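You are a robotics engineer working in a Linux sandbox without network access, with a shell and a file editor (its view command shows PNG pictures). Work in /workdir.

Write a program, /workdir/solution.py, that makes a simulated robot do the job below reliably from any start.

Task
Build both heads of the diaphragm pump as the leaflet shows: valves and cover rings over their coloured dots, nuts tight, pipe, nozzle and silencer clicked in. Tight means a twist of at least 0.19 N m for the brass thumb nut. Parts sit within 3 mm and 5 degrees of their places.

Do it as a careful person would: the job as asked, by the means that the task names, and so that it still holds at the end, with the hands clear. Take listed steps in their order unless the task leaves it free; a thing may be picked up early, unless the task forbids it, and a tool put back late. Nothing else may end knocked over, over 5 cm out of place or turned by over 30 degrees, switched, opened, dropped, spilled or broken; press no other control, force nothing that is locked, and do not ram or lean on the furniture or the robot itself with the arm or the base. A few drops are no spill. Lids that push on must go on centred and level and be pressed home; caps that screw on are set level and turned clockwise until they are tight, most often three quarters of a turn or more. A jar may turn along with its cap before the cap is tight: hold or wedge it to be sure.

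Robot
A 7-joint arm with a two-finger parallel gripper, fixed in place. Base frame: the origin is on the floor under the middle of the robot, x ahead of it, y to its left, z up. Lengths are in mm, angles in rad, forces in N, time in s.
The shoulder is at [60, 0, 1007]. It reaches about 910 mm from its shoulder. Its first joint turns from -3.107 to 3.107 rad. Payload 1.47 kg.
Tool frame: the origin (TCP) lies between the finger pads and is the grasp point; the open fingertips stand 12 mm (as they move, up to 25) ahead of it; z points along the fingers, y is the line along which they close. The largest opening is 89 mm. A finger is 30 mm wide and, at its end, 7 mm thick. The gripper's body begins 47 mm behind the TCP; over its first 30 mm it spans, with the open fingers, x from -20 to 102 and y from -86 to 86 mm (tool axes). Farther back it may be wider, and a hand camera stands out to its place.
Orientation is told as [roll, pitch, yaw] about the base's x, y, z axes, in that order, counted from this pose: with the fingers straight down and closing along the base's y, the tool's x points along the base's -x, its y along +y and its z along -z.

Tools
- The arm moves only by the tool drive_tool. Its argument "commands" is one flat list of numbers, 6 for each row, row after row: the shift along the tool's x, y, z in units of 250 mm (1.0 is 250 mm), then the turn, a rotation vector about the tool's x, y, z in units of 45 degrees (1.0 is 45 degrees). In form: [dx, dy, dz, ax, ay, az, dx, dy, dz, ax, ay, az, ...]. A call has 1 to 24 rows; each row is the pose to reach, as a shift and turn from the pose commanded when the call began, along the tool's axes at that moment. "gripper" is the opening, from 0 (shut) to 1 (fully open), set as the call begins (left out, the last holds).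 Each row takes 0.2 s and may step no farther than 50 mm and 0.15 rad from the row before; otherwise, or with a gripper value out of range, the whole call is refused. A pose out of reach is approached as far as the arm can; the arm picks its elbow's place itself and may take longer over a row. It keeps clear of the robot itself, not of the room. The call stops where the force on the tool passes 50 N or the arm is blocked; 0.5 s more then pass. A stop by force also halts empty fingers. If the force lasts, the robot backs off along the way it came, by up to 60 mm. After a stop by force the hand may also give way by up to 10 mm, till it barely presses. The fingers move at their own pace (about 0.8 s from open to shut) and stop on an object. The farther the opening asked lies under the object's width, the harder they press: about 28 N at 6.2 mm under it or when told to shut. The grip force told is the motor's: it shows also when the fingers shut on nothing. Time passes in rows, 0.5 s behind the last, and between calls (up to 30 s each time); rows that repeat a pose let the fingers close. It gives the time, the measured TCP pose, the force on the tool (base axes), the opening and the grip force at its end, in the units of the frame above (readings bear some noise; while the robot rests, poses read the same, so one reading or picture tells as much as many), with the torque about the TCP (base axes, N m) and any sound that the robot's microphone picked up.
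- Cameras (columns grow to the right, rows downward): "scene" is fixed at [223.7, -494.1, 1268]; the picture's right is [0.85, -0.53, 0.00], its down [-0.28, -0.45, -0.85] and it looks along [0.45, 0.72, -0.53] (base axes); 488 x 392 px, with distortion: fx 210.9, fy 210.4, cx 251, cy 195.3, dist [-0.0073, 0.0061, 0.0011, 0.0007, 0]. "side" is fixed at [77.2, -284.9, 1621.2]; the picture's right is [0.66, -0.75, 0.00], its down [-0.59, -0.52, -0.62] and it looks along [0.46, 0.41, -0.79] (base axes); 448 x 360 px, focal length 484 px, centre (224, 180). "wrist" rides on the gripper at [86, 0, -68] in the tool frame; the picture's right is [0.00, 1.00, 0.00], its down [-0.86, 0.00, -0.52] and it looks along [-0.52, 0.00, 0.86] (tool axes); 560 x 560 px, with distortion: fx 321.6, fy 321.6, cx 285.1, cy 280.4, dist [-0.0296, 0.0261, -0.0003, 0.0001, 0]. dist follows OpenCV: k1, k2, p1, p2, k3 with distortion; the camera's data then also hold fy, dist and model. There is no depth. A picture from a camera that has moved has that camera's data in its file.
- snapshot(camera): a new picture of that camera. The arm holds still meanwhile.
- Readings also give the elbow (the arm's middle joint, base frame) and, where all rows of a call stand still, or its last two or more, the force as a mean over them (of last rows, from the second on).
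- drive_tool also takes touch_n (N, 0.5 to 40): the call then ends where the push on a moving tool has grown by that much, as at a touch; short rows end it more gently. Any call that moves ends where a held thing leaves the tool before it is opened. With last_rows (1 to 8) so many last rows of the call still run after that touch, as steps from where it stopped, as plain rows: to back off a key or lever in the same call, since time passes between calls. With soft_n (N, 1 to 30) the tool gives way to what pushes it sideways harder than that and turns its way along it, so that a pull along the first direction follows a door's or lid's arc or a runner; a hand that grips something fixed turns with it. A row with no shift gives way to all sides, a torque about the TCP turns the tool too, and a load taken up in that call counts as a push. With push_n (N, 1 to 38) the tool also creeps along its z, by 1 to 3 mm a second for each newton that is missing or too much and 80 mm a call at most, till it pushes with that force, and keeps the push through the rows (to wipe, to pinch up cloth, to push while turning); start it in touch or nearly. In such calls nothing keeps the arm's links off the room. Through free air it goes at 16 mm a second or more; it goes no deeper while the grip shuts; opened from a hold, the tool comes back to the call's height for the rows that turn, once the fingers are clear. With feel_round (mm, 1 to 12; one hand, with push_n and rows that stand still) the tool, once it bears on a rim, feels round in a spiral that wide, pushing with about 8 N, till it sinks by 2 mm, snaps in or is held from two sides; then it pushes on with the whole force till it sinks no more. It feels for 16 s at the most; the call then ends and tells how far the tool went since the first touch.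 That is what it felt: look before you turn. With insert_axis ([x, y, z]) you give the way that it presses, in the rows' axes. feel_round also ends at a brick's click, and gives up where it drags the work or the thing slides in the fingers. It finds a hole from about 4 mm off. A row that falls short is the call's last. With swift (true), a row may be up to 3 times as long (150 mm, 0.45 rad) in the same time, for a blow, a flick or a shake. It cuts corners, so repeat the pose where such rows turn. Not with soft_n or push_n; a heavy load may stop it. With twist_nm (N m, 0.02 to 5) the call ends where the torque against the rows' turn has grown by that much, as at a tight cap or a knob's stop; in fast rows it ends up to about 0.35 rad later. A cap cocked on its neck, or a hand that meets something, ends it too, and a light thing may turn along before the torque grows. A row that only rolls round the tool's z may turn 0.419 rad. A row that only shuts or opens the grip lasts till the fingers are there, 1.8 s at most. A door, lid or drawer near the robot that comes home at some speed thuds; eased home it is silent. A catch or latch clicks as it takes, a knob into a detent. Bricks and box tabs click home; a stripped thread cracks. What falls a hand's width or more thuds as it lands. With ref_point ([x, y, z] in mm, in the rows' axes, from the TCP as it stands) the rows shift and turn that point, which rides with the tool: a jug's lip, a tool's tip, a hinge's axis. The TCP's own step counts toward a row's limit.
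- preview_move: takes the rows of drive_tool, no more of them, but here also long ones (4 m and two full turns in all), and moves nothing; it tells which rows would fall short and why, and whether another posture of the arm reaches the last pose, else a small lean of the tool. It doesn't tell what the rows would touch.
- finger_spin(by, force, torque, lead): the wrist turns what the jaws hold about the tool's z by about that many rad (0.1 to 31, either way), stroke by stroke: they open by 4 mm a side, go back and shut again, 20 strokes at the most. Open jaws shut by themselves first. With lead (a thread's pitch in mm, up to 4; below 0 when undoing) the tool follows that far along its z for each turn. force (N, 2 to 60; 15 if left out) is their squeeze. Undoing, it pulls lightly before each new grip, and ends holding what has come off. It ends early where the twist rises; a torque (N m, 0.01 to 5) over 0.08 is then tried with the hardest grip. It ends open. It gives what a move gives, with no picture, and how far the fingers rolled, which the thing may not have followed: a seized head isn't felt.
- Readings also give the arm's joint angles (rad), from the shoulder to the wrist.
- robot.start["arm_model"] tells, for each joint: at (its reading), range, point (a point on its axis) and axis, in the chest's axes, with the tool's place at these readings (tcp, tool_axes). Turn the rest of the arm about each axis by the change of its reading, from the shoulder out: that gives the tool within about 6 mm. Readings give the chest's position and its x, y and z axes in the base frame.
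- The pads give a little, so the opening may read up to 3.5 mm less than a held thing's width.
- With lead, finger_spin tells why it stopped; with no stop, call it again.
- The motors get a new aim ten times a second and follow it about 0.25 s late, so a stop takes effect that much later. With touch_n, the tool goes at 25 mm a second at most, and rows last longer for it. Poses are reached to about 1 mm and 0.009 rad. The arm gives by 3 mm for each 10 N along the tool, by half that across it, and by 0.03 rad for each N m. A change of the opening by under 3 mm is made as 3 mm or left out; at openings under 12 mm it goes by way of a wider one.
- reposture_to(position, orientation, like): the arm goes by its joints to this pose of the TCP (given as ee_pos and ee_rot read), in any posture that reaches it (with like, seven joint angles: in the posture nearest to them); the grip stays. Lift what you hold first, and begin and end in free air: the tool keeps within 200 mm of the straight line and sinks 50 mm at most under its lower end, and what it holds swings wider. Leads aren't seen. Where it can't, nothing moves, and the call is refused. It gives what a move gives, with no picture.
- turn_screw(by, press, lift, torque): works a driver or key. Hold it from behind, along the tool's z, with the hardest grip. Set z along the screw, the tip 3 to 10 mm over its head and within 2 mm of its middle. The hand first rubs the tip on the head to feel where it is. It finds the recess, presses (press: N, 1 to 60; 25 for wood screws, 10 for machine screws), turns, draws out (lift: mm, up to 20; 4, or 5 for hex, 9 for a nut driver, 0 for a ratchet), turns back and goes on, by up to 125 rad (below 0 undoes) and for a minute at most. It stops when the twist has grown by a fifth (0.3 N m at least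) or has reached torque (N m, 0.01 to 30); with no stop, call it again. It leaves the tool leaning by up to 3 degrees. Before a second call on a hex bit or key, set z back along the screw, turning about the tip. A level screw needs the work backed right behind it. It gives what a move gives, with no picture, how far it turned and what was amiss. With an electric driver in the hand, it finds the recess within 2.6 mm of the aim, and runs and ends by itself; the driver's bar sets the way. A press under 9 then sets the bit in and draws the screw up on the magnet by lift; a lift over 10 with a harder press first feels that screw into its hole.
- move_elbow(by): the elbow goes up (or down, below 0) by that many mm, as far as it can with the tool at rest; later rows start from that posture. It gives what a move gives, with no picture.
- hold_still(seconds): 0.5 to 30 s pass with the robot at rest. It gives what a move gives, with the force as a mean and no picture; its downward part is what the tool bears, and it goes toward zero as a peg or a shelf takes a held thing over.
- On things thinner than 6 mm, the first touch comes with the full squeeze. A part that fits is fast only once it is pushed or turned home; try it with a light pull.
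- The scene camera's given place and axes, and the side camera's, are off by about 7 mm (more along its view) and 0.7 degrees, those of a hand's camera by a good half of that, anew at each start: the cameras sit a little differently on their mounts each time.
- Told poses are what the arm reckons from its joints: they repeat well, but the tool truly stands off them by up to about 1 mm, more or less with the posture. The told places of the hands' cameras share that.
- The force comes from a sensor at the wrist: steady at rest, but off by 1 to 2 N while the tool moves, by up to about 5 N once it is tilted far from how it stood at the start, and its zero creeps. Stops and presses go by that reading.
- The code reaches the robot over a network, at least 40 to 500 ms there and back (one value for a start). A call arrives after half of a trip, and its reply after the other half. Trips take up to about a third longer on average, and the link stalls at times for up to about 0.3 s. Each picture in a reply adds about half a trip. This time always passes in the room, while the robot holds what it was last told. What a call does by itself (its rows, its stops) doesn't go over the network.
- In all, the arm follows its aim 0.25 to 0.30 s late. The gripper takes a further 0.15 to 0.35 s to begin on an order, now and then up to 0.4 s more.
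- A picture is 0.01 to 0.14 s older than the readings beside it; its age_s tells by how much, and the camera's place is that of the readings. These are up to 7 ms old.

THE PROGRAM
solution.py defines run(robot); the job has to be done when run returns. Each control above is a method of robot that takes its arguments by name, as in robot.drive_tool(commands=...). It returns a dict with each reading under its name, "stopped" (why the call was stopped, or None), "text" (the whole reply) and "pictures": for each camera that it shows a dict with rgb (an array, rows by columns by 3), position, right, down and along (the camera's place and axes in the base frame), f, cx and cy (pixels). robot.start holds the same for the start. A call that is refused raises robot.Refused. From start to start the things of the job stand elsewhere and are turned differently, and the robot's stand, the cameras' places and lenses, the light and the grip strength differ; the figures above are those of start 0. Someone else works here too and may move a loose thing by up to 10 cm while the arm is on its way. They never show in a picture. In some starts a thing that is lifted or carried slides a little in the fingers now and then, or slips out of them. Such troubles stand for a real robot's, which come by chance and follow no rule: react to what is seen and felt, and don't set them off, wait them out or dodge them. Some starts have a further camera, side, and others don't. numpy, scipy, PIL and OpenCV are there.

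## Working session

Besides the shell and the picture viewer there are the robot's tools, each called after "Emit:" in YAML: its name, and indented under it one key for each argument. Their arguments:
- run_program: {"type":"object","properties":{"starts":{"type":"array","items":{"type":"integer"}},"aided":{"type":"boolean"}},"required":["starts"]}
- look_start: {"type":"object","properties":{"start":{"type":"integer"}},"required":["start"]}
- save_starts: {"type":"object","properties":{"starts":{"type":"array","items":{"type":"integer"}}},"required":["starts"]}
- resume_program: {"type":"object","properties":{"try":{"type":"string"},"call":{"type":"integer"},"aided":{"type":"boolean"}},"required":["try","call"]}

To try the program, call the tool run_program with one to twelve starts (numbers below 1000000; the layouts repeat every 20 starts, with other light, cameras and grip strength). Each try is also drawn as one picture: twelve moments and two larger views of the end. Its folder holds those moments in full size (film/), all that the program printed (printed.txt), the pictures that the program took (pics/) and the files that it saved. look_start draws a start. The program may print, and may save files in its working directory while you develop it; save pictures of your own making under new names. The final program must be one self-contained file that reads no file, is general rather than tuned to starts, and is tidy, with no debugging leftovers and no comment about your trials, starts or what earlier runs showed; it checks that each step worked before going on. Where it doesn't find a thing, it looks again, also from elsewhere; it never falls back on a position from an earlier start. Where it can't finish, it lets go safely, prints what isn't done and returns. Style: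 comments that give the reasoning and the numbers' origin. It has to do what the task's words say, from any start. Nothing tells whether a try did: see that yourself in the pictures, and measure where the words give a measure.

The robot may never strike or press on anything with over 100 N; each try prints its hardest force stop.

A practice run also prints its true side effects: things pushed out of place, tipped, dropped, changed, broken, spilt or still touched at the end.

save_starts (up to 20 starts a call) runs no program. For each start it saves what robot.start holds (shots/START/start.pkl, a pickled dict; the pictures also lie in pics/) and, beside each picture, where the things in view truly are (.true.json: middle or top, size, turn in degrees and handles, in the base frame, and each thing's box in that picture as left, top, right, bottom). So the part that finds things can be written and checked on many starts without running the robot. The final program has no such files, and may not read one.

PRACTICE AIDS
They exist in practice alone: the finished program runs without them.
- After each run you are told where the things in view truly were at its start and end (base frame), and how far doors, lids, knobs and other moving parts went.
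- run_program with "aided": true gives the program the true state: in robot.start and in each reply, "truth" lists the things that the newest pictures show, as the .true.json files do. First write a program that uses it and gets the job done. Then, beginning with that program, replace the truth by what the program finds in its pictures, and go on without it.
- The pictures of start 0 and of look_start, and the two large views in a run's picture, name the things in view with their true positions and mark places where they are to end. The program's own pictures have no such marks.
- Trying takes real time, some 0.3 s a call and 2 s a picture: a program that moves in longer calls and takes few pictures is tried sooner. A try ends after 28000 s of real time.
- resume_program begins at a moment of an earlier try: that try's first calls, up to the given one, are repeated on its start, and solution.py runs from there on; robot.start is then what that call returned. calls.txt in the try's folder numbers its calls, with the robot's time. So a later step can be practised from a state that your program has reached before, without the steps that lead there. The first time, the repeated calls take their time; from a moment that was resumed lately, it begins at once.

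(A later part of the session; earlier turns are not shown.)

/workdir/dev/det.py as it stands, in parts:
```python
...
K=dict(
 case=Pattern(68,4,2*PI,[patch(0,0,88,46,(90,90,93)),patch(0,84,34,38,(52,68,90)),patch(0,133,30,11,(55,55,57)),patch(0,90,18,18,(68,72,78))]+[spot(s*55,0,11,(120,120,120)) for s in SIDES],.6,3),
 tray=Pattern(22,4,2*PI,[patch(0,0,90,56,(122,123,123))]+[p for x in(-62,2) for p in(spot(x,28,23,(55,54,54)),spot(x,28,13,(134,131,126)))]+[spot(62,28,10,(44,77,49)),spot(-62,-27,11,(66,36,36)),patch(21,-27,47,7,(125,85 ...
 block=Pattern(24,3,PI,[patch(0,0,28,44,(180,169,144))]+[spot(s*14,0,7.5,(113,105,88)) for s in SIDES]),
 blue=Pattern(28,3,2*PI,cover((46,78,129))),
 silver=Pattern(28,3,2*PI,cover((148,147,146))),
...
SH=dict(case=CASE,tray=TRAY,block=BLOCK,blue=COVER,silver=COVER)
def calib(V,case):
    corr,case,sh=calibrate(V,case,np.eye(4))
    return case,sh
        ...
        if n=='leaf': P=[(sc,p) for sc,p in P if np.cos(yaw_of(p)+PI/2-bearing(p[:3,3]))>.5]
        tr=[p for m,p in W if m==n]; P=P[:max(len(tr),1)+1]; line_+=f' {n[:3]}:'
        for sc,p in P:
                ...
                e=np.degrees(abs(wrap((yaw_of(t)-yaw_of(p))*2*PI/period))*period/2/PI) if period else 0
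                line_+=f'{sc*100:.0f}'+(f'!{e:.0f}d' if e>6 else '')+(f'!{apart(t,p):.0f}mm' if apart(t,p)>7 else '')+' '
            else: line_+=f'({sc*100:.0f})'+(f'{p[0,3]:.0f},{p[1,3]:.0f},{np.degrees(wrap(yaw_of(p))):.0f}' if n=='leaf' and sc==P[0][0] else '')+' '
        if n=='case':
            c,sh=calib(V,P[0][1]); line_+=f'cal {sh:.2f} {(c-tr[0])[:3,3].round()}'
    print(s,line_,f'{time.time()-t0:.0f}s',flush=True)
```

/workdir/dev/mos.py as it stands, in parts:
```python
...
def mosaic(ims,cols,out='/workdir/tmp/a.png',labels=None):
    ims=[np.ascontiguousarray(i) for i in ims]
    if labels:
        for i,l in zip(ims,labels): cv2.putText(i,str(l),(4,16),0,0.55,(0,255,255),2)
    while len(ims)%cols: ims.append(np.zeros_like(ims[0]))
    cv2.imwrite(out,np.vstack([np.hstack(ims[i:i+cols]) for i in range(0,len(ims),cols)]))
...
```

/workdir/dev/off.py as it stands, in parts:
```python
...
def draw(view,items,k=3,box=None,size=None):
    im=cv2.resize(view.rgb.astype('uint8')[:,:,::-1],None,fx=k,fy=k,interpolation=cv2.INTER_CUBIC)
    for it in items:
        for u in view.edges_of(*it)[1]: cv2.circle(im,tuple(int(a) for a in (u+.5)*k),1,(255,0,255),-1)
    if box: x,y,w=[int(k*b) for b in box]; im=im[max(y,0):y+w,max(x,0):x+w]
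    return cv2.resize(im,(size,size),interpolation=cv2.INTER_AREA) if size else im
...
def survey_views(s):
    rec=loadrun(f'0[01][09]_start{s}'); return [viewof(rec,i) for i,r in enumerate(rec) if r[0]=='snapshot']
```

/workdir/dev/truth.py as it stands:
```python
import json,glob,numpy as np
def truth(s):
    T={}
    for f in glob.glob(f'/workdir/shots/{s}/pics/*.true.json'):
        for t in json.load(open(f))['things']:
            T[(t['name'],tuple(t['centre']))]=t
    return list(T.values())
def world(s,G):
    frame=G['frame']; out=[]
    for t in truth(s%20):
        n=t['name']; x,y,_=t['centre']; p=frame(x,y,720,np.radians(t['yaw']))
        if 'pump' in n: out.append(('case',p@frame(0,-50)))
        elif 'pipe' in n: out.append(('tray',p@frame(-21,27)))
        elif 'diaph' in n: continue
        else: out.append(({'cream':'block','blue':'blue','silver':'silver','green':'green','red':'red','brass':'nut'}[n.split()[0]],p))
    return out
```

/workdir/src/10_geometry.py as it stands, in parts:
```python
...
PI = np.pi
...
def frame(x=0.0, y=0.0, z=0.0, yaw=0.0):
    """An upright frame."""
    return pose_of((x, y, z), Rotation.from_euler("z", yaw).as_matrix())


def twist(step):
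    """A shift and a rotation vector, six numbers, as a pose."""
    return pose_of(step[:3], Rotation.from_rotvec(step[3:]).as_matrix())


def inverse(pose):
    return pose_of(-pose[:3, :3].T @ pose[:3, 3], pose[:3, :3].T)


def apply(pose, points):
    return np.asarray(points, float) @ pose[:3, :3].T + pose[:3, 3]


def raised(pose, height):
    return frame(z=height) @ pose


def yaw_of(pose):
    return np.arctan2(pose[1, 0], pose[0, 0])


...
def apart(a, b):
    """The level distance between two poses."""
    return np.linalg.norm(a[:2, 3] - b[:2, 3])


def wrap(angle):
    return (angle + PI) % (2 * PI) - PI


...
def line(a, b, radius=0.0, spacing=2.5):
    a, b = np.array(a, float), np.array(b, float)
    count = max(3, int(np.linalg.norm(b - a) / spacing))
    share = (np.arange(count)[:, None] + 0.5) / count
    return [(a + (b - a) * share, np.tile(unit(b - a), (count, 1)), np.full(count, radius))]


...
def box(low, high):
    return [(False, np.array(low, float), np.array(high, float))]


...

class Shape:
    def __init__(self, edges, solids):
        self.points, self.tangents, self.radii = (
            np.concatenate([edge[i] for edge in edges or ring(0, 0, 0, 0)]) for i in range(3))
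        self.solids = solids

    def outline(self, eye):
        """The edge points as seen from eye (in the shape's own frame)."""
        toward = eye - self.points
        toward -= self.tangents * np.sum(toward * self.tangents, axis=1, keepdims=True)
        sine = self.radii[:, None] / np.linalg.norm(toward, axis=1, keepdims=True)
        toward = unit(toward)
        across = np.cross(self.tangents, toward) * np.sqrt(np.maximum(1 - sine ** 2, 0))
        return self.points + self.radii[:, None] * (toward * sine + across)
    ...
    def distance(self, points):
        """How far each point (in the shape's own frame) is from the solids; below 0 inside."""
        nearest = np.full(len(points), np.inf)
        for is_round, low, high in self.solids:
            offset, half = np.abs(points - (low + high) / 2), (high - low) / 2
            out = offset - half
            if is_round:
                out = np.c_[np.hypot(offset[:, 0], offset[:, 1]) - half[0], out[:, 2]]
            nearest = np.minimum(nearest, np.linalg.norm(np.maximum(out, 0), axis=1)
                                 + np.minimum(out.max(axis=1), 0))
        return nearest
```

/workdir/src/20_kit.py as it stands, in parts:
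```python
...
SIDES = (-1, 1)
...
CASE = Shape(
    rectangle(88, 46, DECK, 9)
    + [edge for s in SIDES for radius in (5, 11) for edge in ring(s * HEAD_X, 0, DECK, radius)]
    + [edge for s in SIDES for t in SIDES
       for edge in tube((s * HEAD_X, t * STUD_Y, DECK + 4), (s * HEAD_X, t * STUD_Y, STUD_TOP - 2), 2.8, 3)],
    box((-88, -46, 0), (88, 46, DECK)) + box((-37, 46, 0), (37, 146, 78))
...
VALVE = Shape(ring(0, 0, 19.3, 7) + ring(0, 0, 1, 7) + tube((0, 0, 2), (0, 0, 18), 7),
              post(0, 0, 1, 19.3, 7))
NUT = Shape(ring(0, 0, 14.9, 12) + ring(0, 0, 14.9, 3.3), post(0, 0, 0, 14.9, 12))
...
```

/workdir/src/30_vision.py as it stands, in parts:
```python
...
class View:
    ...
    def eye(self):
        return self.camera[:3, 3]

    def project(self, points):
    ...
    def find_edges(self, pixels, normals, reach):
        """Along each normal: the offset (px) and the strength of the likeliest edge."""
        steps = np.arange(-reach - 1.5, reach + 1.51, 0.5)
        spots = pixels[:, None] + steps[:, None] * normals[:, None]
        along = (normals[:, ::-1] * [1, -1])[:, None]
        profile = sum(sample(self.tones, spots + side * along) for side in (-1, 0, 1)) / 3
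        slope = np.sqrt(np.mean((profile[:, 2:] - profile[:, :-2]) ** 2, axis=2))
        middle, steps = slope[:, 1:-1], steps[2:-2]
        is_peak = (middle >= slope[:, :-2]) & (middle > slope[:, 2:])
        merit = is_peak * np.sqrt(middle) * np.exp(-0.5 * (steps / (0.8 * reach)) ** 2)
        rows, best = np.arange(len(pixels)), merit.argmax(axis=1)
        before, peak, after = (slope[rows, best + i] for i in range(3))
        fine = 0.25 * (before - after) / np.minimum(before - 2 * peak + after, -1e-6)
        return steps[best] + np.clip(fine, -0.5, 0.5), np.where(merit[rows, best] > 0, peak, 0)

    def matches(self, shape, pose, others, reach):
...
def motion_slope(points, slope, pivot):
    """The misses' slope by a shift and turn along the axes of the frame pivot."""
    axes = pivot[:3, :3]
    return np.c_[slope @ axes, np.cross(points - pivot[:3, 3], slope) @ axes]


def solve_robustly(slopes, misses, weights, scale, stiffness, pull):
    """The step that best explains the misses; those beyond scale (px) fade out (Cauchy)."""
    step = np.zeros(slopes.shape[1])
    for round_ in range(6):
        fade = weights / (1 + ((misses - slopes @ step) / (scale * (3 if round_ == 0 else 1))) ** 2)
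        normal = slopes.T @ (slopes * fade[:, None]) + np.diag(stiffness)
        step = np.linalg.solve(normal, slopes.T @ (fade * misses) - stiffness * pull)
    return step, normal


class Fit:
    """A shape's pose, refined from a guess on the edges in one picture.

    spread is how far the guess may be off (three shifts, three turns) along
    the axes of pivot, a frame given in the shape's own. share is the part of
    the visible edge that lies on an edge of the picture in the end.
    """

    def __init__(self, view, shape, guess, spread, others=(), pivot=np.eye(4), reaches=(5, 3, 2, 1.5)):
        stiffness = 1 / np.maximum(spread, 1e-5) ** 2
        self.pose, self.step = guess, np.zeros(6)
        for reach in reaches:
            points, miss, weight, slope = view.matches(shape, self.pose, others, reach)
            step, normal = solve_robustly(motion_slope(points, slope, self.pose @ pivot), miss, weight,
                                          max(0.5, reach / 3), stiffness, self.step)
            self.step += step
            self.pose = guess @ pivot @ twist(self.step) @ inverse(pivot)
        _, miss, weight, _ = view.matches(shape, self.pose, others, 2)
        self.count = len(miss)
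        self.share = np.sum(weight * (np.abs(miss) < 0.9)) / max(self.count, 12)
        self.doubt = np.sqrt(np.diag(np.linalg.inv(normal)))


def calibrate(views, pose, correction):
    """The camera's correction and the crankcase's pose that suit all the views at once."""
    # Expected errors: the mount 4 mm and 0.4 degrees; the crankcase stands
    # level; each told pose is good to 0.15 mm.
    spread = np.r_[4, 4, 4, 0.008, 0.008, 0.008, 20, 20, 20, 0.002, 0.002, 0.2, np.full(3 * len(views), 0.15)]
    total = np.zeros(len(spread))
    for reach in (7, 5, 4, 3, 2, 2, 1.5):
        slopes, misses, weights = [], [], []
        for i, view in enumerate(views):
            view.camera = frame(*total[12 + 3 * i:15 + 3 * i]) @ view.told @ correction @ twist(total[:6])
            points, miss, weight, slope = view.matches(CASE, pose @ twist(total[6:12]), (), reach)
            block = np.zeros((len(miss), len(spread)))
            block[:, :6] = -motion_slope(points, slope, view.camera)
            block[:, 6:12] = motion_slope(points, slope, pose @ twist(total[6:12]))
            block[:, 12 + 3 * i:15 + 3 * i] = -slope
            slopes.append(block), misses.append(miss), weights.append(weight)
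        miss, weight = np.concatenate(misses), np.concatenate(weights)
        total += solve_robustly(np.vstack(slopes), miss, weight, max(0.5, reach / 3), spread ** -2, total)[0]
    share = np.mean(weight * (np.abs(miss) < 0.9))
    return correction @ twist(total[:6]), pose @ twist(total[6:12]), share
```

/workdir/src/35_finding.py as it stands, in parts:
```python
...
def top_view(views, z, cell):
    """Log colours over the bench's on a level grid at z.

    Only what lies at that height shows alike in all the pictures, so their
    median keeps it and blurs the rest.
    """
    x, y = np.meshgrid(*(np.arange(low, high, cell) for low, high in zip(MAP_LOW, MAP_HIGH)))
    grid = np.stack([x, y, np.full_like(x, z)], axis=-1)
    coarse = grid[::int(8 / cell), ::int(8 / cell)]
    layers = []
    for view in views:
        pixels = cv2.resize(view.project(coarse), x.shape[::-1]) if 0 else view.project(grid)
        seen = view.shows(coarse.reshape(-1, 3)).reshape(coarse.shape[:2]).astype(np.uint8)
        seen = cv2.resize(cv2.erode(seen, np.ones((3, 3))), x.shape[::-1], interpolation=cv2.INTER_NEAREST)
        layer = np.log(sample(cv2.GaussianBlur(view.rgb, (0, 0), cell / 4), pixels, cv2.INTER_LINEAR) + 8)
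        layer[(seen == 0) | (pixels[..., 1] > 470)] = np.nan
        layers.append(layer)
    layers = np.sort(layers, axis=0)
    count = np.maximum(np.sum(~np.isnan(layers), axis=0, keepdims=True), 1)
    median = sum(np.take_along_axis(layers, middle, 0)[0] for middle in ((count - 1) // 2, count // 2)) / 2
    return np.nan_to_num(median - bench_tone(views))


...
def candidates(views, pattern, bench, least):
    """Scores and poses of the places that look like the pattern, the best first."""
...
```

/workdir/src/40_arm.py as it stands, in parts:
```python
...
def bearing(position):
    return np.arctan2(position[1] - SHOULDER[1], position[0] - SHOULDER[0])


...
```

```bash
cd /workdir && python3 - <<'EOF'
import re
p='src/10_geometry.py'; s=open(p).read()
s=s.replace('''class Shape:
    def __init__(self, edges, solids):
        self.points,''','''class Shape:
    def __init__(self, edges, solids):
        self.edges = edges
        self.points,''')
s=s.replace('''        self.solids = solids

''','''        self.solids = solids
        self.top = max(high[2] for _, _, high in solids)

    def joined(self, other, offset):
        """This shape with another one added, shifted by offset."""
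        return Shape(self.edges + [(other.points + offset, other.tangents, other.radii)],
                     self.solids + [(is_round, low + offset, high + offset) for is_round, low, high in other.solids])

''')
s=s.replace('''        return nearest
''','''        return nearest


def clearance(points, obstacles):
    """How near the points come to any of the (shape, pose) pairs."""
    return min([shape.distance(apply(inverse(pose), points)).min() for shape, pose in obstacles], default=np.inf)


class Pattern:
    """A thing's colours from above, in percent of the bench's, as measured in survey pictures.

    patches are rounded boxes, painted in order. They are matched at height
    over the bench, on a grid of cell mm, through yaws up to period (0 for a
    round thing). Shiny things get a low shade_weight: only their hue is steady.
    """

    def __init__(self, patches, height, cell, period, shade_weight=1.0, border=8):
        self.patches, self.height, self.cell, self.period = patches, height, cell, period
        self.shade_weight, self.border = shade_weight, border
        self.radius = max(np.hypot(abs(x) + half_x, abs(y) + half_y) + radius
                          for x, y, half_x, half_y, radius, _ in patches)

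    def paint(self, x, y):
        """The colours at these places, and which of them lie within the border."""
        colours, window = np.full(x.shape + (3,), 100.0), np.zeros(x.shape, bool)
        for middle_x, middle_y, half_x, half_y, radius, colour in self.patches:
            distance = np.hypot(np.maximum(abs(x - middle_x) - half_x, 0), np.maximum(abs(y - middle_y) - half_y, 0))
            colours[distance <= radius] = colour
            window |= distance <= radius + self.border
        return colours, window


def patch(x, y, half_x, half_y, colour):
    return [(x, y, half_x, half_y, 0, colour)]


def spot(x, y, radius, colour):
    return [(x, y, 0, 0, radius, colour)]
''')
open(p,'w').write(s)
p='src/30_vision.py'; s=open(p).read()
a=s.index('class Fit:'); b=s.index('def calibrate')
s=s[:a]+'''class Fit:
    """A shape's pose, refined from a guess on the edges in some views.

    spread is how far the guess may be off (three shifts, three turns) along
    the axes of pivot, a frame given in the shape's own. share is the part of
    the visible edge that lies on an edge of the pictures in the end.
    """

    def __init__(self, views, shape, guess, spread, others=(), pivot=np.eye(4), reaches=(5, 3, 2, 1.5)):
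        def matches(reach):
            return map(np.concatenate, zip(*(view.matches(shape, self.pose, others, reach) for view in views)))

        stiffness = 1 / np.maximum(spread, 1e-5) ** 2
        self.pose, self.step = guess, np.zeros(6)
        for reach in reaches:
            points, miss, weight, slope = matches(reach)
            self.step += solve_robustly(motion_slope(points, slope, self.pose @ pivot), miss, weight,
                                        max(0.5, reach / 3), stiffness, self.step)
            self.pose = guess @ pivot @ twist(self.step) @ inverse(pivot)
        _, miss, weight, _ = matches(2)
        self.count = len(miss)  #DEV
        self.share = np.sum(weight * (np.abs(miss) < 0.9)) / max(len(miss), 12)


'''+s[b:]
s=s.replace("    return step, normal\n","    return step\n").replace("spread ** -2, total)[0]","spread ** -2, total)")
open(p,'w').write(s)
p='src/35_finding.py'; s=open(p).read()
s=s.replace("pixels = cv2.resize(view.project(coarse), x.shape[::-1]) if 0 else view.project(grid)","pixels = view.project(grid)")
open(p,'w').write(s)
p='dev/off.py'; s=open(p).read()
s=s.replace("f'0[01][09]_start{s}'","(f'0[01][09]_start{s}' if s<40 else f'015_start{s}')")
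open(p,'w').write(s)
EOF
cat > dev/det2.py <<'EOF'
from det import *
LEAN=twist(np.r_[0,0,0,np.arctan2(266,146),0,0])
LEAF=Shape(line((-208,0,0),(208,0,0),spacing=8)+[e for s in SIDES for e in line((s*208,0,0),(s*208,303,0),spacing=8)],box((-208,0,-150),(208,303,0)))
K['leaf']=Pattern([patch(0,7,208,7,(150,147,138)),patch(0,-8,208,8,(100,100,100))]+[patch(s*220,0,12,14,(100,100,100)) for s in SIDES],5,5,2*PI,1,0) if 0 else Pattern(5,5,2*PI,[patch(0,7,208,7,(150,147,138)),patch(0,-8,208,8,(100,100,100))]+[patch(s*220,0,12,14,(100,100,100)) for s in SIDES],1,0)
SH2=dict(SH,nut=NUT,green=VALVE,red=VALVE,leaf=LEAF); ims=[]
for s in map(int,sys.argv[2:]):
    V=survey_views(s); W=world(s,globals()); t0=time.time(); line_=''
    case,sh=calib(V,[p for m,p in W if m=='case'][0]); Z=case[2,3]; W=[(m,raised(p,Z-720)) for m,p in W]
    oth=[(CASE,case)]
    for n,pat in K.items():
        if n in('case','tray','blue'): continue
        P=candidates(V,pat,Z,.4 if n!='leaf' else .25); period=pat.period
        if not period: P=[(sc,p) for sc,p in P if clearance(p[None,:3,3]+[0,0,5],[(SH[m],q) for m,q in W if m in SH])>5]
        if n=='leaf': P=[(sc,p@LEAN) for sc,p in P if np.cos(yaw_of(p)+PI/2-bearing(p[:3,3]))>.5 and np.hypot(p[0,3]-60,p[1,3])>450]
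        tr=[p for m,p in W if m==n]; line_+=f' {n[:3]}:'
        R=[(sc,Fit(V,SH2[n],p,[3,3,.01,0,0,.05 if period else 0] if n!='leaf' else [15,8,.01,0,0,.05],oth,pivot=inverse(LEAN) if n=='leaf' else np.eye(4),reaches=(3,2,1.5) if n!='leaf' else (12,8,5,3,2))) for sc,p in P[:14]]
        R=sorted(R,key=lambda r:-r[0]-r[1].share)[:max(len(tr),1)+1]
        for sc,f in R:
            p=f.pose; t=min(tr,key=lambda t:apart(t,p)) if tr else None
            if t is not None and apart(t,p)<15:
                line_+=f'{sc*100:.0f}/{f.share*100:.0f}'+(f'!{apart(t,p):.0f}mm' if apart(t,p)>4 else '')+' '
            else: line_+=f'({sc*100:.0f}/{f.share*100:.0f})'+(f'{p[0,3]:.0f},{p[1,3]:.0f},{np.degrees(wrap(yaw_of(p))):.0f}' if n=='leaf' and sc==R[0][0] else '')+' '
    ims.append(draw(V[-3 if s!=38 and s!=58 else -2],[(LEAF,R[0][1].pose)],k=1,size=330))
    print(s,line_,f'{time.time()-t0:.0f}s',flush=True)
mosaic(ims,6,out=sys.argv[1],labels=sys.argv[2:])
EOF
cd dev && (python3 det2.py ../tmp/b1.png 20 21 22 23 24 25 26 27 28 29 41 49 > ../tmp/d1.txt & python3 det2.py ../tmp/b2.png 30 31 32 33 34 35 36 37 38 39 56 58 > ../tmp/d2.txt; wait; cat ../tmp/d1.txt ../tmp/d2.txt); python3 -c "
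import cv2,numpy as np; cv2.imwrite('../tmp/a.png',np.vstack([cv2.imread('../tmp/b1.png'),cv2.imread('../tmp/b2.png')]))"
```

```text
20  blo:85/100 81/99 (65/65)  sil:76/99 (42/64)  nut:93/100 93/99 91/100 88/99 (75/21)  gre:85/96 73/90 (49/21)  red:86/95 83/98 (75/50)  lea:(88/69)752,147,-89 (49/63)  11s
21  blo:82/98 71/95 (61/67)  sil:67/95 (54/49)  nut:93/98 91/100 95/95 (74/17) (74/17)  gre:73/85 71/83 (54/44)  red:81/89 (74/62) (72/50)  lea:(80/76)945,227,-90 (86/54)  11s
22  blo:86/96 84/95 (63/71)  sil:74/98 (55/41)  nut:91/100 91/97 85/99 82/100 (74/25)  gre:77/94 (58/31) (51/16)  red:79/93 84/86 (70/57)  lea:(83/47)695,-102,-100 (50/64)  12s
23  blo:82/85 87/80 (70/45)  sil:75/86 (58/46)  nut:96/88 94/88 85/85!4mm 80/78 (75/19)  gre:82/75 76/66 (49/13)  red:86/83 82/72!5mm (74/52)  lea:(83/50)715,84,-89 (41/76)  11s
24  blo:85/93 70/93 (70/62)  sil:69/94 (56/44)  nut:94/96 91/98 91/95 (75/24) (73/22)  gre:73/88 71/82 (65/20)  red:80/95 71/82 (75/63)  lea:(85/50)641,-6,-87 (56/76)  11s
25  blo:91/93 82/94 (69/55)  sil:78/94 (60/43)  nut:95/96 93/94 91/92 85/90 (75/27)  gre:81/74 73/81 (51/5)  red:83/88 85/86 (73/54)  lea:(84/63)750,155,-91 (40/66)  11s
26  blo:89/90 89/89 (72/57)  sil:77/85 (59/42)  nut:95/89 95/89 92/90 93/85 (74/22)  gre:74/59 64/56 (48/9)  red:85/62 (77/55) (73/54)  lea:(84/66)767,-60,-76 (62/86)  11s
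27  blo:84/99 79/100 (64/61)  sil:67/99 (42/62)  nut:95/99 94/100 94/100 90/100 (75/28)  gre:86/88 76/90 (48/14)  red:84/91 (78/57) 76/51!5mm  lea:(78/64)735,80,-88 (44/71)  11s
28  blo:91/94 87/89 (69/58)  sil:71/92 (59/46)  nut:93/93 93/90 94/88 85/92 (76/21)  gre:82/71 68/74 (49/16)  red:86/79 83/71 (68/53)  lea:(86/54)700,39,-79 (37/70)  12s
29  blo:(65/66) (54/52) (50/52)  sil:69/97 (49/17)  nut:94/98 86/98 78/100 82/94 (74/20)  gre:71/92 76/87 (71/29)  red:86/94 83/92 (68/59)  lea:(81/64)895,-326,-89 (53/75)  12s
41  blo:86/100 81/98 (65/70)  sil:73/97 (63/50)  nut:93/100 94/99 94/98 91/100 (77/22)  gre:80/92 80/91 (55/28)  red:84/87 81/89 (75/67)  lea:(79/67)945,248,-90 (79/64)  13s
49  blo:83/99 83/97 (71/64)  sil:77/97 (58/46)  nut:94/98 88/99 84/98 83/99 (74/19)  gre:77/88 79/85 (77/22)  red:86/98 84/96 (76/44)  lea:(76/67)894,-244,-90 (79/54)  13s
30  blo:84/99 79/100 (65/73)  sil:71/98 (40/62)  nut:95/99 93/100 83/98 80/99 (74/16)  gre:80/89 75/87 (48/5)  red:86/93 (70/52) (68/49)  lea:(80/57)720,-4,-81 (51/74)  11s
31  blo:86/98 85/95 (68/62)  sil:74/98 (58/41)  nut:94/92 94/91 89/95 84/94 (74/14)  gre:82/82 76/73 (49/15)  red:81/91 87/77 (71/64)  lea:(86/62)786,-45,-87 (53/86)  11s
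32  blo:89/96 82/90 (70/57)  sil:79/92 (55/42)  nut:93/92 90/93 88/88 83/91 (75/20)  gre:79/93 (52/0) (51/0)  red:88/85 83/80 (74/52)  lea:(82/70)768,66,-96 (73/40)  11s
33  blo:84/99 82/100 (67/63)  sil:74/98 (56/47)  nut:94/99 94/99 93/100 91/96 (73/23)  gre:74/87 (51/1) (48/4)  red:87/93 83/93 (69/72)  lea:(88/60)705,-12,-97 (79/38)  11s
34  blo:85/94 85/92 (69/60)  sil:74/96 (60/41)  nut:95/97 92/99 90/95 71/95 (73/12)  gre:76/81 68/83 (49/4)  red:82/82 81/79 (72/63)  lea:(63/87)674,748,-90 (85/58)  12s
35  blo:85/100 83/99 (68/66)  sil:76/99 (41/61)  nut:95/99 92/100 91/98 89/98 (75/20)  gre:75/93 57/94 (48/12)  red:89/90 (71/63) (71/58)  lea:(86/57)767,-55,-92 (56/80)  11s
36  blo:87/100 86/97 (71/61)  sil:82/97 (55/49)  nut:94/96 94/96 90/91 81/88 (78/19)  gre:85/92 54/87 (48/7)  red:86/91 78/90 (69/62)  lea:(87/60)817,-38,-87 (53/66)  11s
37  blo:83/99 78/96 (65/74)  sil:76/98 (63/44)  nut:93/99 87/97 85/97 83/95 (72/22)  gre:84/94 80/93 (49/25)  red:79/95 78/84 (70/69)  lea:(81/60)755,-129,-98 (67/60)  11s
38  blo:88/99 86/99 (66/76)  sil:81/99 (57/39)  nut:91/100 91/98 83/98 81/94 (72/25)  gre:81/91 72/87 (50/0)  red:88/90 67/91 (69/36)  lea:(84/68)736,461,-43 (42/63)  11s
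39  blo:86/99 84/99 (66/67)  sil:74/99 (41/55)  nut:95/99 93/99 93/98 90/100 (76/72)  gre:85/88 81/88 (49/11)  red:86/97 89/92 (71/65)  lea:(79/66)769,0,-101 (61/76)  12s
56  blo:89/98 90/95 (68/67)  sil:80/93 (57/45)  nut:95/93 93/92 91/88 84/87 (77/19)  gre:84/85 55/83 (48/18)  red:86/89 83/89 (72/60)  lea:(82/74)816,-39,-88 (72/49)  13s
58  blo:88/100 88/100 (66/78)  sil:77/99 (58/38)  nut:92/100 90/98 83/100 81/98 (66/48)  gre:79/93 66/88 (49/5)  red:83/92 (74/60) (73/46)  lea:(86/75)734,462,-43 (59/63)  13s
```

View /workdir/tmp/a.png

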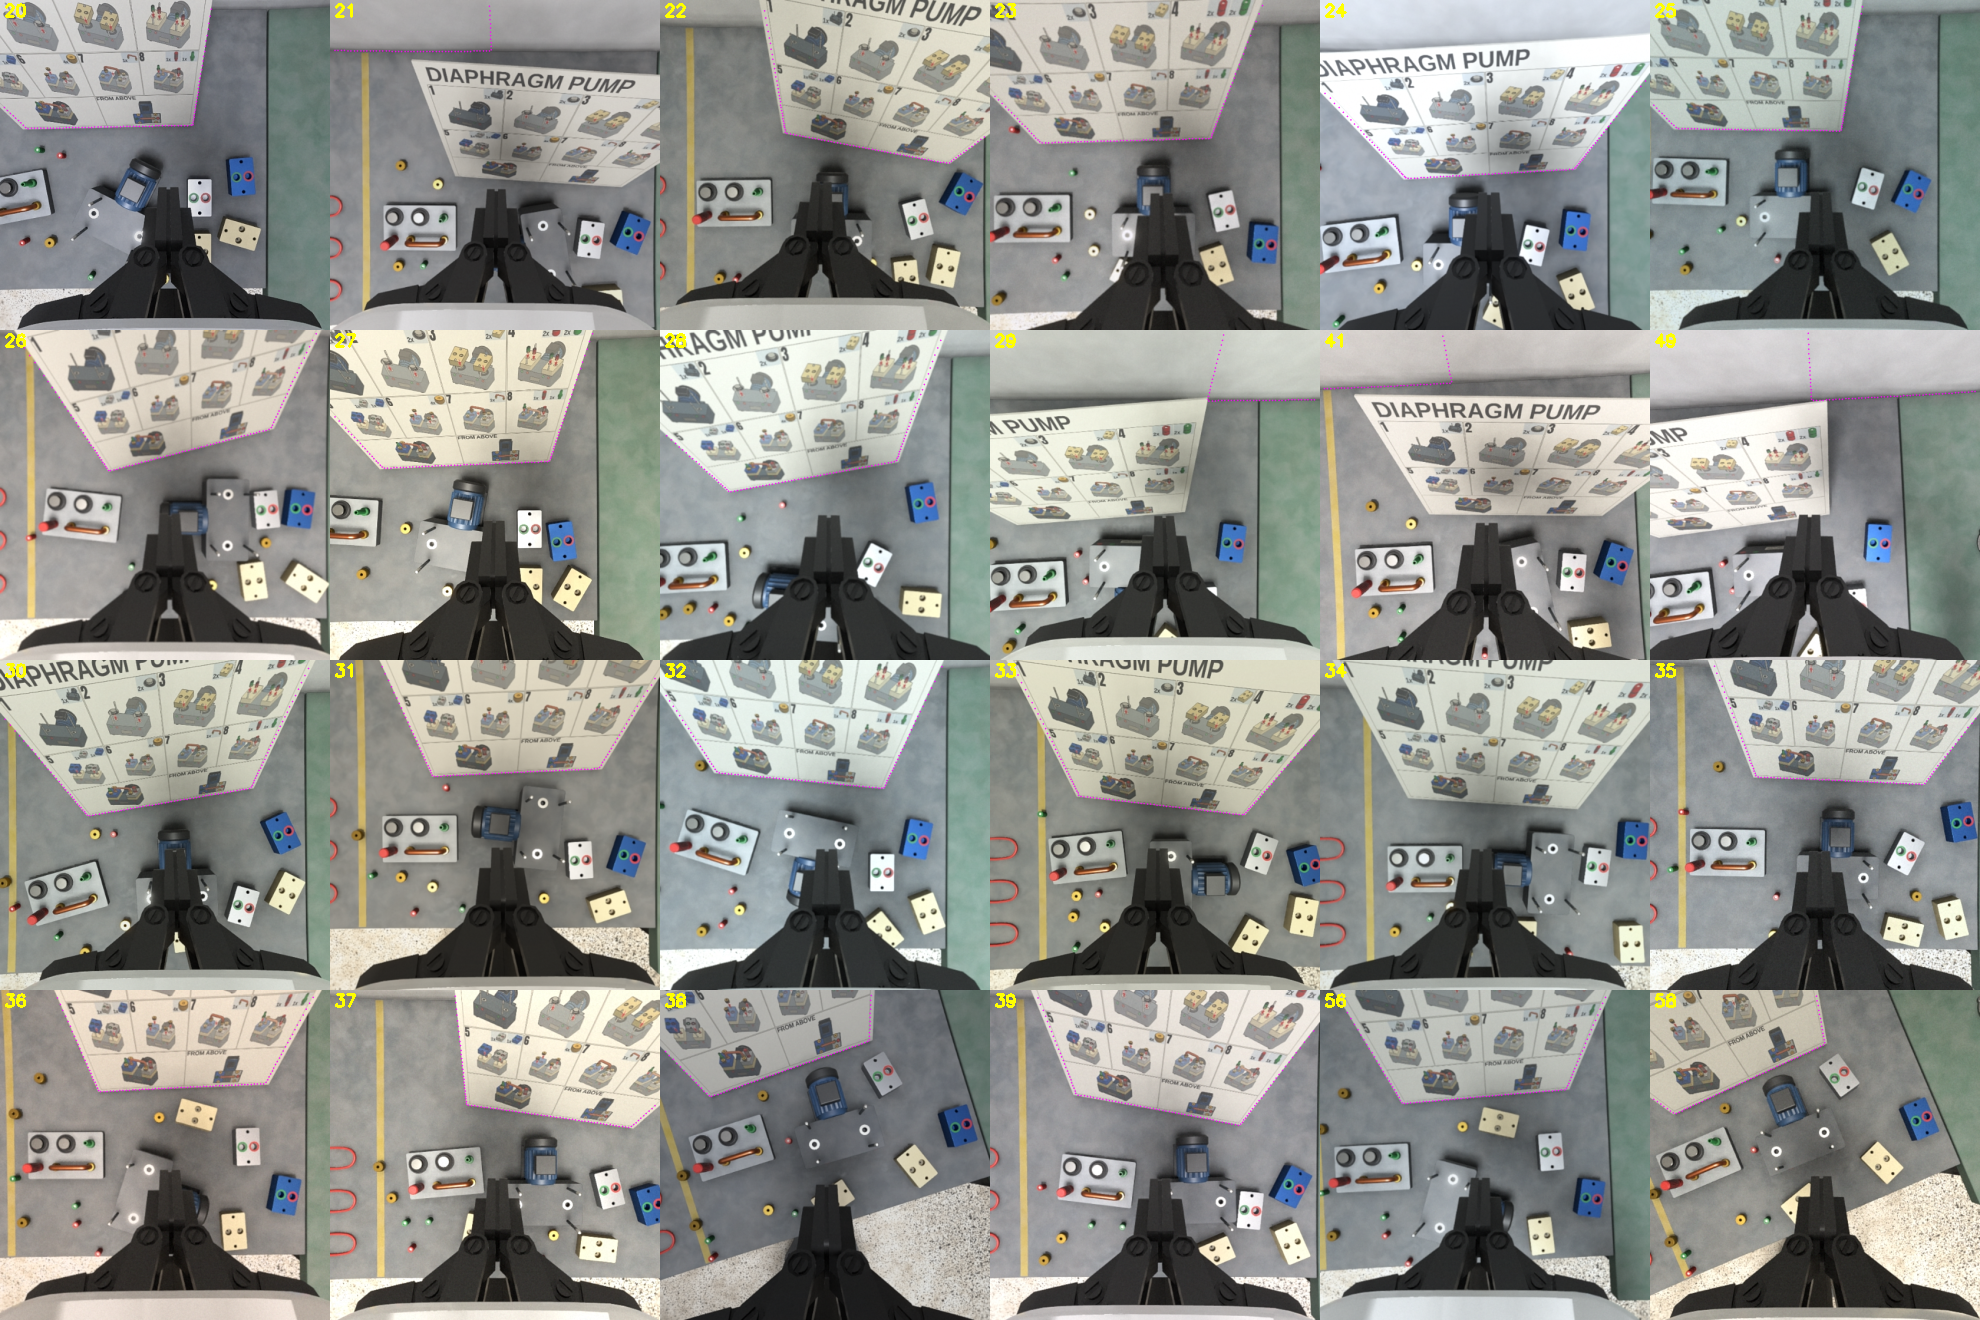

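```bash
cd /workdir && cat > dev/tmp1.py <<'EOF'
from det import *
for s,(x,y,a) in {20:(752,147,-89),24:(641,-6,-87),30:(720,-4,-81),33:(705,-12,-97),56:(816,-39,-88),22:(695,-102,-100)}.items():
    V=survey_views(s); W=world(s,globals()); case,sh=calib(V,[p for m,p in W if m=='case'][0]); Z=case[2,3]
    best=[]
    for hw in (205,208,211,214):
      for lean in (58,61,64,67):
        LEAN=twist(np.r_[0,0,0,np.radians(lean),0,0])
        L=Shape(line((-hw,0,0),(hw,0,0),spacing=8)+[e for s in SIDES for e in line((s*hw,0,0),(s*hw,290,0),spacing=8)],box((-hw,0,-150),(hw,303,0)))
        f=Fit(V,L,frame(x,y,Z,np.radians(a))@LEAN,[15,8,.01,0,0,.05],[(CASE,case)],pivot=inverse(LEAN),reaches=(8,5,3,2)); best.append((round(f.share,2),hw,lean))
    print(s,sorted(best)[::-1][:4])
EOF
cd dev; python3 tmp1.py
```

```text
20 [(np.float32(0.73), 205, 61), (np.float32(0.7), 211, 61), (np.float32(0.69), 211, 58), (np.float32(0.69), 208, 61)]
24 [(np.float32(0.64), 205, 61), (np.float32(0.62), 211, 61), (np.float32(0.51), 208, 61), (np.float32(0.5), 214, 61)]
30 [(np.float32(0.66), 205, 61), (np.float32(0.63), 211, 61), (np.float32(0.61), 208, 58), (np.float32(0.59), 208, 61)]
33 [(np.float64(0.68), 211, 61), (np.float64(0.67), 208, 58), (np.float64(0.67), 205, 61), (np.float64(0.63), 211, 64)]
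56 [(np.float64(0.81), 211, 61), (np.float64(0.78), 205, 61), (np.float64(0.76), 211, 64), (np.float64(0.74), 208, 61)]
22 [(np.float64(0.65), 205, 61), (np.float64(0.59), 211, 64), (np.float64(0.59), 211, 61), (np.float64(0.58), 205, 67)]
```

```bash
cd /workdir && grep -v drive runs/007_start1/log.txt | cut -c1-150 | head -70; grep -A1 "gripper': 0.0" runs/007_start1/log.txt runs/008_start1/log.txt | grep drive | cut -c1-170
```

```text
[12] cal [1.45 0.18 1.5 ] [ 3.71 -3.08 -9.07] [ 471.04 -106.74  720.27] 9.827 0.932
[17] dia seen [-0.18  0.07  0.   -0.    0.    0.  ] 0.925 146 [0.07 0.07 0.01 0.   0.   0.  ]
[20] 28.1
[25] dia held [-0.03  0.11 -0.41  0.15 -1.11 -0.  ] 0.688 83 [0.45 0.15 0.47 0.01 0.01 0.  ]
[25] dia held0 [-0.14  0.07 -0.   -0.   -0.   -0.  ] 0.636
[25] dia target [ 0.06  0.02  0.    0.   -0.    0.01] 0.759 265 [0.05 0.04 0.   0.   0.   0.  ]
[26] miss [ 0.22  0.33 14.21]
[27] in [0.22 0.13 9.71]
[28] felt [-0.6   0.29 -0.19]
[29] down [-0.59  0.21 -0.29]
[32] dia after [-0.2  -0.03  0.75  0.    0.    0.  ] 0.934
[37] dia seen [ 0.02 -0.08  0.   -0.    0.    0.  ] 0.877 146 [0.07 0.08 0.01 0.   0.   0.  ]
[40] 27.7
[45] dia held [ 0.94  0.09 -0.8   0.01  0.13  0.  ] 0.746 83 [0.42 0.15 0.42 0.01 0.01 0.  ]
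[45] dia held0 [ 0.14  0.11 -0.   -0.   -0.05 -0.  ] 0.706
[45] dia target [-0.33  0.08  0.    0.    0.    0.03] 0.924 219 [0.05 0.05 0.   0.   0.   0.  ]
[46] miss [ 0.49 -0.66 14.53]
[47] in [-0.1   0.37  6.83]
[48] down [0.17 0.24 0.03]
[51] dia after [ 0.95 -0.45  0.66  0.    0.    0.  ] 0.927
[56] block seen [-0.09 -0.06  0.    0.    0.    0.  ] 0.917 234 [0.05 0.06 0.01 0.   0.   0.  ]
[59] 28.1
[64] block held [ 0.5   0.07 -0.15  0.17 -1.98 -0.42] 0.108 205 [0.37 0.21 0.29 0.01 0.01 0.  ]
[64] block held0 [ 1.61  0.07  0.    0.02 -0.    0.07] 0.11
[64] block target [ 0.29  0.09  0.   -0.   -0.   -0.05] 0.823 217 [0.08 0.06 0.   0.   0.   0.  ]
[65] miss [ 0.43 -1.07 63.94]
[66] in [-0.37 -0.97 58.34]
[67] felt [-0.58 -1.95  5.12]
[69] down [-0.57 -2.12  5.13]
[72] block after [-0.69  0.12 -0.02  0.    0.   -0.  ] 0.866
[77] block seen [-0.05 -0.31  0.    0.    0.    0.  ] 0.918 234 [0.05 0.06 0.01 0.   0.   0.  ]
[80] 27.4
[85] block held [-0.86  0.02  1.88 -0.14 -1.87 -0.21] 0.435 207 [0.19 0.13 0.15 0.   0.   0.  ]
[85] block held0 [ 1.45  0.71  0.01 -0.03  0.05  0.02] 0.326
[85] block target [-0.22  0.09  0.    0.   -0.    0.03] 0.885 150 [0.09 0.06 0.   0.   0.   0.  ]
[86] miss [ 0.07 -1.27 63.23]
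[87] in [-0.51 -1.29 57.72]
[89] down [ 0.43 -1.56  3.61]
[92] block after [ 0.74 -0.26  0.14  0.    0.   -0.  ] 0.923
[98] valve seen [ 0.01  0.01 -0.   -0.   -0.   -0.  ] 0.933 80 [0.09 0.12 0.01 0.   0.   0.  ]
[101] 28.2
[106] valve held [-0.9  -0.07  0.63 -0.05  3.11  0.  ] 0.833 48 [0.53 0.15 0.58 0.01 0.01 0.  ]
[106] valve held0 [-0.44  0.03  0.   -0.   -0.04 -0.  ] 0.832
[106] valve target [ 0.37 -0.29  0.    0.   -0.   -0.39] 0.952 166 [0.06 0.06 0.   0.   0.   0.  ]
[107] miss [-0.42  0.29  2.09]
[108] in [-0.02  0.09 -5.01]
[109] down [ 0.08 -0.21 -9.11]
[112] valve after [ 0.7   0.12  0.06 -0.    0.    0.  ] 0.816
[117] valve seen [ 0.18 -0.16 -0.   -0.   -0.    0.  ] 0.949 80 [0.09 0.12 0.01 0.   0.   0.  ]
[120] 27.7
[125] valve held [-0.4  -0.04 -0.09 -0.02  2.58  0.  ] 0.767 43 [0.53 0.15 0.58 0.01 0.01 0.  ]
[125] valve held0 [-0.63  0.01 -0.    0.02  0.02  0.  ] 0.606
[125] valve target [ 0.62 -0.36 -0.    0.   -0.   -0.17] 0.94 119 [0.09 0.08 0.   0.   0.   0.  ]
[126] miss [ 0.24 -0.3   1.89]
[127] in [-0.16 -0.1  -1.91]
[128] felt [-0.6   0.35 -9.41]
[129] down [-0.4   0.15 -9.41]
[132] valve after [ 0.81  0.12 -0.16  0.    0.    0.  ] 0.911
[137] valve seen [ 0.11  0.06 -0.   -0.   -0.   -0.  ] 0.85 80 [0.09 0.13 0.01 0.   0.   0.  ]
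[140] 28.2
[145] valve held [-0.71 -0.09  0.45 -0.11  3.06  0.  ] 0.851 47 [0.54 0.14 0.6  0.01 0.01 0.  ]
[145] valve held0 [-0.47 -0.05  0.   -0.   -0.03 -0.  ] 0.834
[145] valve target [ 0.61  0.04  0.    0.   -0.   -0.26] 0.881 167 [0.07 0.06 0.   0.   0.   0.  ]
[146] miss [0.24 0.37 1.97]
[147] in [ 0.26  0.08 -1.53]
[148] felt [-1.5   0.29 -9.53]
[149] down [-0.91 -0.18 -9.23]
[152] valve after [-0.63  0.45 -0.03 -0.   -0.    0.  ] 0.742
[157] valve seen [-0.18  0.04 -0.    0.   -0.   -0.  ] 0.8 80 [0.08 0.12 0.01 0.   0.   0.  ]
[160] 28.5
runs/007_start1/log.txt:[20]    drive 1 {'gripper': 0.0} [529.51 257.82 766.56] [-0.2  0.1 -0.1] 26.0 mean force: [-0.05, -0.04, -0.07]
runs/007_start1/log.txt:[40]    drive 1 {'gripper': 0.0} [529.39 194.7  766.37] [-0.1 -0.3  0.4] 26.0 mean force: [-0.07, -0.22, 0.24]
runs/007_start1/log.txt:[59]    drive 1 {'gripper': 0.0} [ 324.41 -258.67  748.13] [-0.1  0.1 -0.2] 56.0 mean force: [-0.08, 0.01, 0.09]
runs/007_start1/log.txt:[80]    drive 1 {'gripper': 0.0} [305.51 -87.09 748.68] [-0.4  0.   4.3] 56.0 mean force: [-1.81, -0.18, 4.31] | stops so far: 1, the hardest at 5
runs/007_start1/log.txt:[101]    drive 1 {'gripper': 0.0} [405.92 186.85 757.39] [-0.1  0.  -0.2] 14.0 mean force: [-0.29, 0.06, -0.29] | stops so far: 1, the hardest at 
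runs/007_start1/log.txt:[120]    drive 1 {'gripper': 0.0} [352.74  87.56 758.07] [-0.1  0.  -0.3] 13.7 mean force: [-0.07, 0.03, -0.38] | stops so far: 1, the hardest at 
runs/007_start1/log.txt:[140]    drive 1 {'gripper': 0.0} [338.31 188.97 758.62] [-0.2  0.4 -0.5] 14.0 mean force: [-0.38, 0.21, -0.39] | stops so far: 1, the hardest at 
runs/007_start1/log.txt:[160]    drive 1 {'gripper': 0.0} [288.96  -6.6  758.34] [-0.1 -0.2 -0.2] 13.7 mean force: [-0.28, -0.04, -0.26] | stops so far: 1, the hardest at
runs/008_start1/log.txt:[9]    drive 1 {'gripper': 0.0} [ 492.6  -325.    747.17] [-0.6 -0.1 -0.3] 56.0 
runs/008_start1/log.txt:[29]    drive 1 {'gripper': 0.0} [ 478.76 -222.71  746.59] [-0.1 -0.6 -0.4] 56.0 
runs/008_start1/log.txt:[49]    drive 1 {'gripper': 0.0} [401.67 251.69 749.27] [-0.4  0.2 -0.2] 24.8 
runs/008_start1/log.txt:[72]    drive 1 {'gripper': 0.0} [609.94 151.1  749.38] [-0.4 -0.3 -0.2] 24.8 
runs/008_start1/log.txt:[95]    drive 1 {'gripper': 0.0} [655.55 244.39 749.92] [-1.3 -0.4 -0.6] 24.4 
runs/008_start1/log.txt:[119]    drive 1 {'gripper': 0.0} [298.43 169.87 749.46] [-0.4 -0.7 -0.2] 24.4 
runs/008_start1/log.txt:[142]    drive 1 {'gripper': 0.0} [474.77 173.06 783.34] [-1.  -1.  -0.6] 11.6 
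runs/008_start1/log.txt:[166]    drive 1 {'gripper': 0.0} [528.85 133.71 772.33] [-0.6 -1.3 -0.4] 12.0 
runs/008_start1/log.txt:[190]    drive 1 {'gripper': 0.0} [474.79 257.7  782.81] [-1.1 -0.9 -0.4] 22.0 
```

```bash
cd /workdir && grep -v " drive" runs/008_start1/log.txt | cut -c1-230 | sed -n 1,48p; grep -h "feel_round" runs/0*/log.txt | cut -c1-330 | head -8
```

```text
[6] cover seen [ 0.05 -0.18  0.   -0.    0.    0.  ] 0.924 342 [0.04 0.05 0.01 0.   0.   0.  ]
[9] 28.4
[11] cover lifted [-0.03 -0.04 -0.54] 0.663
[15] cover held [-0.08 -0.07 -0.51] [ 0.11  0.07 -0.1 ] 0.705 312 [0.14 0.08 0.09 0.   0.   0.  ]
[15] cover held0 [-0.64 -0.04 -0.01  0.02 -0.17 -0.1 ] 0.603
[15] cover target [ 0.09  0.25  0.   -0.   -0.    0.01] 0.97 95 [0.1  0.08 0.   0.   0.   0.  ]
[16] cover miss [ 0.18 -0.56 40.58] [-0.5 -0.2 -3.4] [0.02, -0.09, 0.0] 335.3 
[17] cover push [ 0.08 -0.66 29.48] [-0.3  0.  -3.3] [-0.01, -0.06, 0.01] 336.6 
[18] cover push [ 0.33 -0.35 19.68] [-0.4  0.3 -3.5] [-0.05, -0.06, 0.01] 337.9 
[21] cover after [-0.19 -0.67  0.06  0.   -0.   -0.  ] 0.912
[26] cover seen [ 0.02 -0.07 -0.   -0.    0.   -0.  ] 0.908 342 [0.04 0.05 0.01 0.   0.   0.  ]
[29] 28.1
[31] cover lifted [ 0.03  0.05 -0.39] 0.703
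[35] cover held [ 0.01 -0.07 -0.31] [ 0.06  0.04 -0.14] 0.704 312 [0.14 0.08 0.09 0.   0.   0.  ]
[35] cover held0 [-0.31 -0.04 -0.01  0.02 -0.1  -0.13] 0.657
[35] cover target [ 0.17  0.08  0.   -0.   -0.    0.03] 0.922 60 [0.12 0.09 0.   0.   0.   0.  ]
[36] cover miss [ 0.24 -0.72 41.13] [-0.2  0.1 -3.2] [-0.03, -0.05, 0.02] 364.8 
[37] cover push [ 0.24 -0.32 30.43] [ 0.1 -0.1 -3. ] [0.0, 0.0, 0.02] 366.0 
[38] cover push [ 0.24 -0.52 20.23] [-0.5 -0.1 -3.4] [0.01, -0.09, 0.01] 367.3 
[41] cover after [-0.32 -0.8   0.09  0.    0.    0.  ] 0.921
[46] nut seen [-0.05 -0.08  0.   -0.   -0.   -0.  ] 0.887 80 [0.09 0.1  0.01 0.   0.   0.  ]
[49] 27.9
[51] nut lifted [-0.72 -0.12  0.57] 0.844
[55] nut held [ 0.51 -0.09 -0.47] [-0.08  0.84  0.  ] 0.806 72 [1.07 0.16 0.81 0.01 0.02 0.  ]
[55] nut held0 [-0.2  -0.08  0.   -0.02  0.02  0.  ] 0.806
[55] nut target [-0.45 -0.75  0.    0.   -0.   -0.04] 0.782 252 [0.06 0.06 0.   0.   0.   0.  ]
[56] nut miss [ 0.44 -0.29 13.13] [-0.6  0.3 -0.9] [-0.05, -0.1, 0.0] 392.2 
[57] nut push [0.73 0.17 8.93] [-1.2  1.   1.8] [0.02, -0.05, 0.01] 393.5 
[58] nut push [0.07 0.96 6.03] [-0.8  2.  -1.8] [0.0, -0.04, 0.0] 394.8 
[59] nut spin [-0.21  1.04  1.73] [-0.3  0.  -0.3] [-0.02, -0.04, 0.01] 460.3 fingers rolled: 19.024 | strokes: 7
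[59] clock: 460.3 | ee_pos: [421.3, -151.3, 868.1] | ee_rot: [-0.005, 0.01, -0.01] | contact_force: [-0.3, 0.0, -0.3] | mean force: [-0.29, 0.07, -0.27] | ft_torque: [-0.02, -0.04, 0.01] | finger_gap: 38.0 | grasp_force: 0.0 | joi
[60] nut spin [ 0.1   0.85 -0.47] [-0.4 -0.4 -0.3] [0.05, -0.06, 0.01] 523.8 fingers rolled: 15.708 | strokes: 6
[60] 
[61] nut spin [ 0.69  0.81 -2.07] [-0.3 -0.2 -0.6] [0.03, -0.06, 0.01] 559.5 fingers rolled: 3.124 | strokes: 4 | stopped: the twist at the wrist rose to the torque asked for
[61] 
[64] nut after [ 0.39  0.68 -0.01 -0.    0.   -0.  ] 0.925
[69] nut seen [ 0.14 -0.14 -0.    0.    0.    0.  ] 0.925 80 [0.09 0.09 0.01 0.   0.   0.  ]
[72] 27.6
[74] nut lifted [-0.01  0.03 -0.04] 0.859
[78] nut held [ 0.28 -0.13 -0.42] [ 0.14  0.23 -0.  ] 0.786 71 [1.08 0.16 0.84 0.01 0.02 0.  ]
[78] nut held0 [-0.2  -0.08 -0.    0.01 -0.   -0.  ] 0.787
[78] nut target [ 0.05 -0.6  -0.    0.   -0.   -0.29] 0.898 245 [0.05 0.06 0.   0.   0.   0.  ]
[79] nut miss [-0.52 -0.06 12.9 ] [-0.3 -0.2 -1. ] [0.02, -0.06, 0.02] 583.2 
[80] nut push [-0.19  0.26  7.  ] [-0.5  1.3 -1.1] [0.07, -0.08, 0.02] 584.5 
[81] nut push [-0.42  0.64  6.1 ] [-2.7  0.9  3.7] [0.06, 0.0, 0.02] 585.8 
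[82] nut spin [0.5  0.68 3.7 ] [-0.8  0.1 -0.4] [-0.03, -0.14, 0.01] 651.0 fingers rolled: 18.85 | strokes: 7
[82] clock: 651.0 | ee_pos: [409.8, -82.0, 870.2] | ee_rot: [0.012, 0.008, 0.166] | contact_force: [-0.8, 0.1, -0.4] | mean force: [-0.78, -0.19, -0.52] | ft_torque: [-0.03, -0.14, 0.01] | finger_gap: 37.6 | grasp_force: 0.0 | joi
[83] nut spin [0.49 0.8  0.01] [-0.7 -0.6 -0.6] [0.08, -0.11, 0.02] 715.2 fingers rolled: 15.708 | strokes: 6
[28]    drive 3 {'push_n': 10, 'feel_round': 3} [ 416.51 -115.5   815.57] [  1.6 -12.6   6.6] 26.0 mean force: [-0.12, -0.12, 6.95] | the tool went since the first touch: [-0.9, 1.1, 0.0]
[67]    drive 3 {'push_n': 10, 'feel_round': 3} [ 416.49 -116.19  819.46] [ 9.8 -4.   1.2] 56.0 mean force: [-0.83, -1.92, 4.36] | the tool went since the first touch: [0.1, -1.0, -2.2]
[128]    drive 3 {'push_n': 10, 'feel_round': 3} [ 431.21 -113.66  838.86] [-0.4  0.1  0.4] 13.7 mean force: [-2.76, 0.63, 6.46] | the tool went since the first touch: [-0.9, 0.5, -7.6] | stops so far: 1, the hardest at 50 N | stopped in row 3: it sank and bears again, or is held from two sides; the commanded pose is now the mea
[148]    drive 3 {'push_n': 10, 'feel_round': 3} [511.01 -98.94 839.29] [-0.5  0.   0.1] 14.0 mean force: [-2.38, 0.4, 6.49] | the tool went since the first touch: [-1.7, 0.7, -7.8] | stops so far: 1, the hardest at 50 N | stopped in row 3: it sank and bears again, or is held from two sides; the commanded pose is now the measure
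[168]    drive 3 {'push_n': 10, 'feel_round': 3} [538.96 -95.33 839.3 ] [-0.3 -0.2  0. ] 13.7 mean force: [-3.1, 0.51, 6.45] | the tool went since the first touch: [-1.2, -0.1, -7.6] | stops so far: 1, the hardest at 50 N | stopped in row 3: it sank and bears again, or is held from two sides; the commanded pose is now the measur
[18]    drive 3 {'push_n': 8, 'feel_round': 2.5} [ 470.72 -107.47  887.22] [-1.1 -0.8 -0.3] 11.6 the tool went since the first touch: [-0.9, 0.2, -10.3] | stopped in row 3: it sank and bears again, or is held from two sides
[77]    drive 3 {'push_n': 8, 'feel_round': 2.5} [ 402.01 -119.58  883.  ] [-0.9 -0.7  1.2] 12.0 the tool went since the first touch: [-0.9, -0.5, 0.1] | stopped in row 3: it sank and bears again, or is held from two sides
[126]    drive 3 {'push_n': 8, 'feel_round': 2.5} [536.59 -95.27 884.76] [-0.8 -0.9  1.1] 22.0 the tool went since the first touch: [-2.6, 0.5, 0.3] | stopped in row 3: it sank and bears again, or is held from two sides
```

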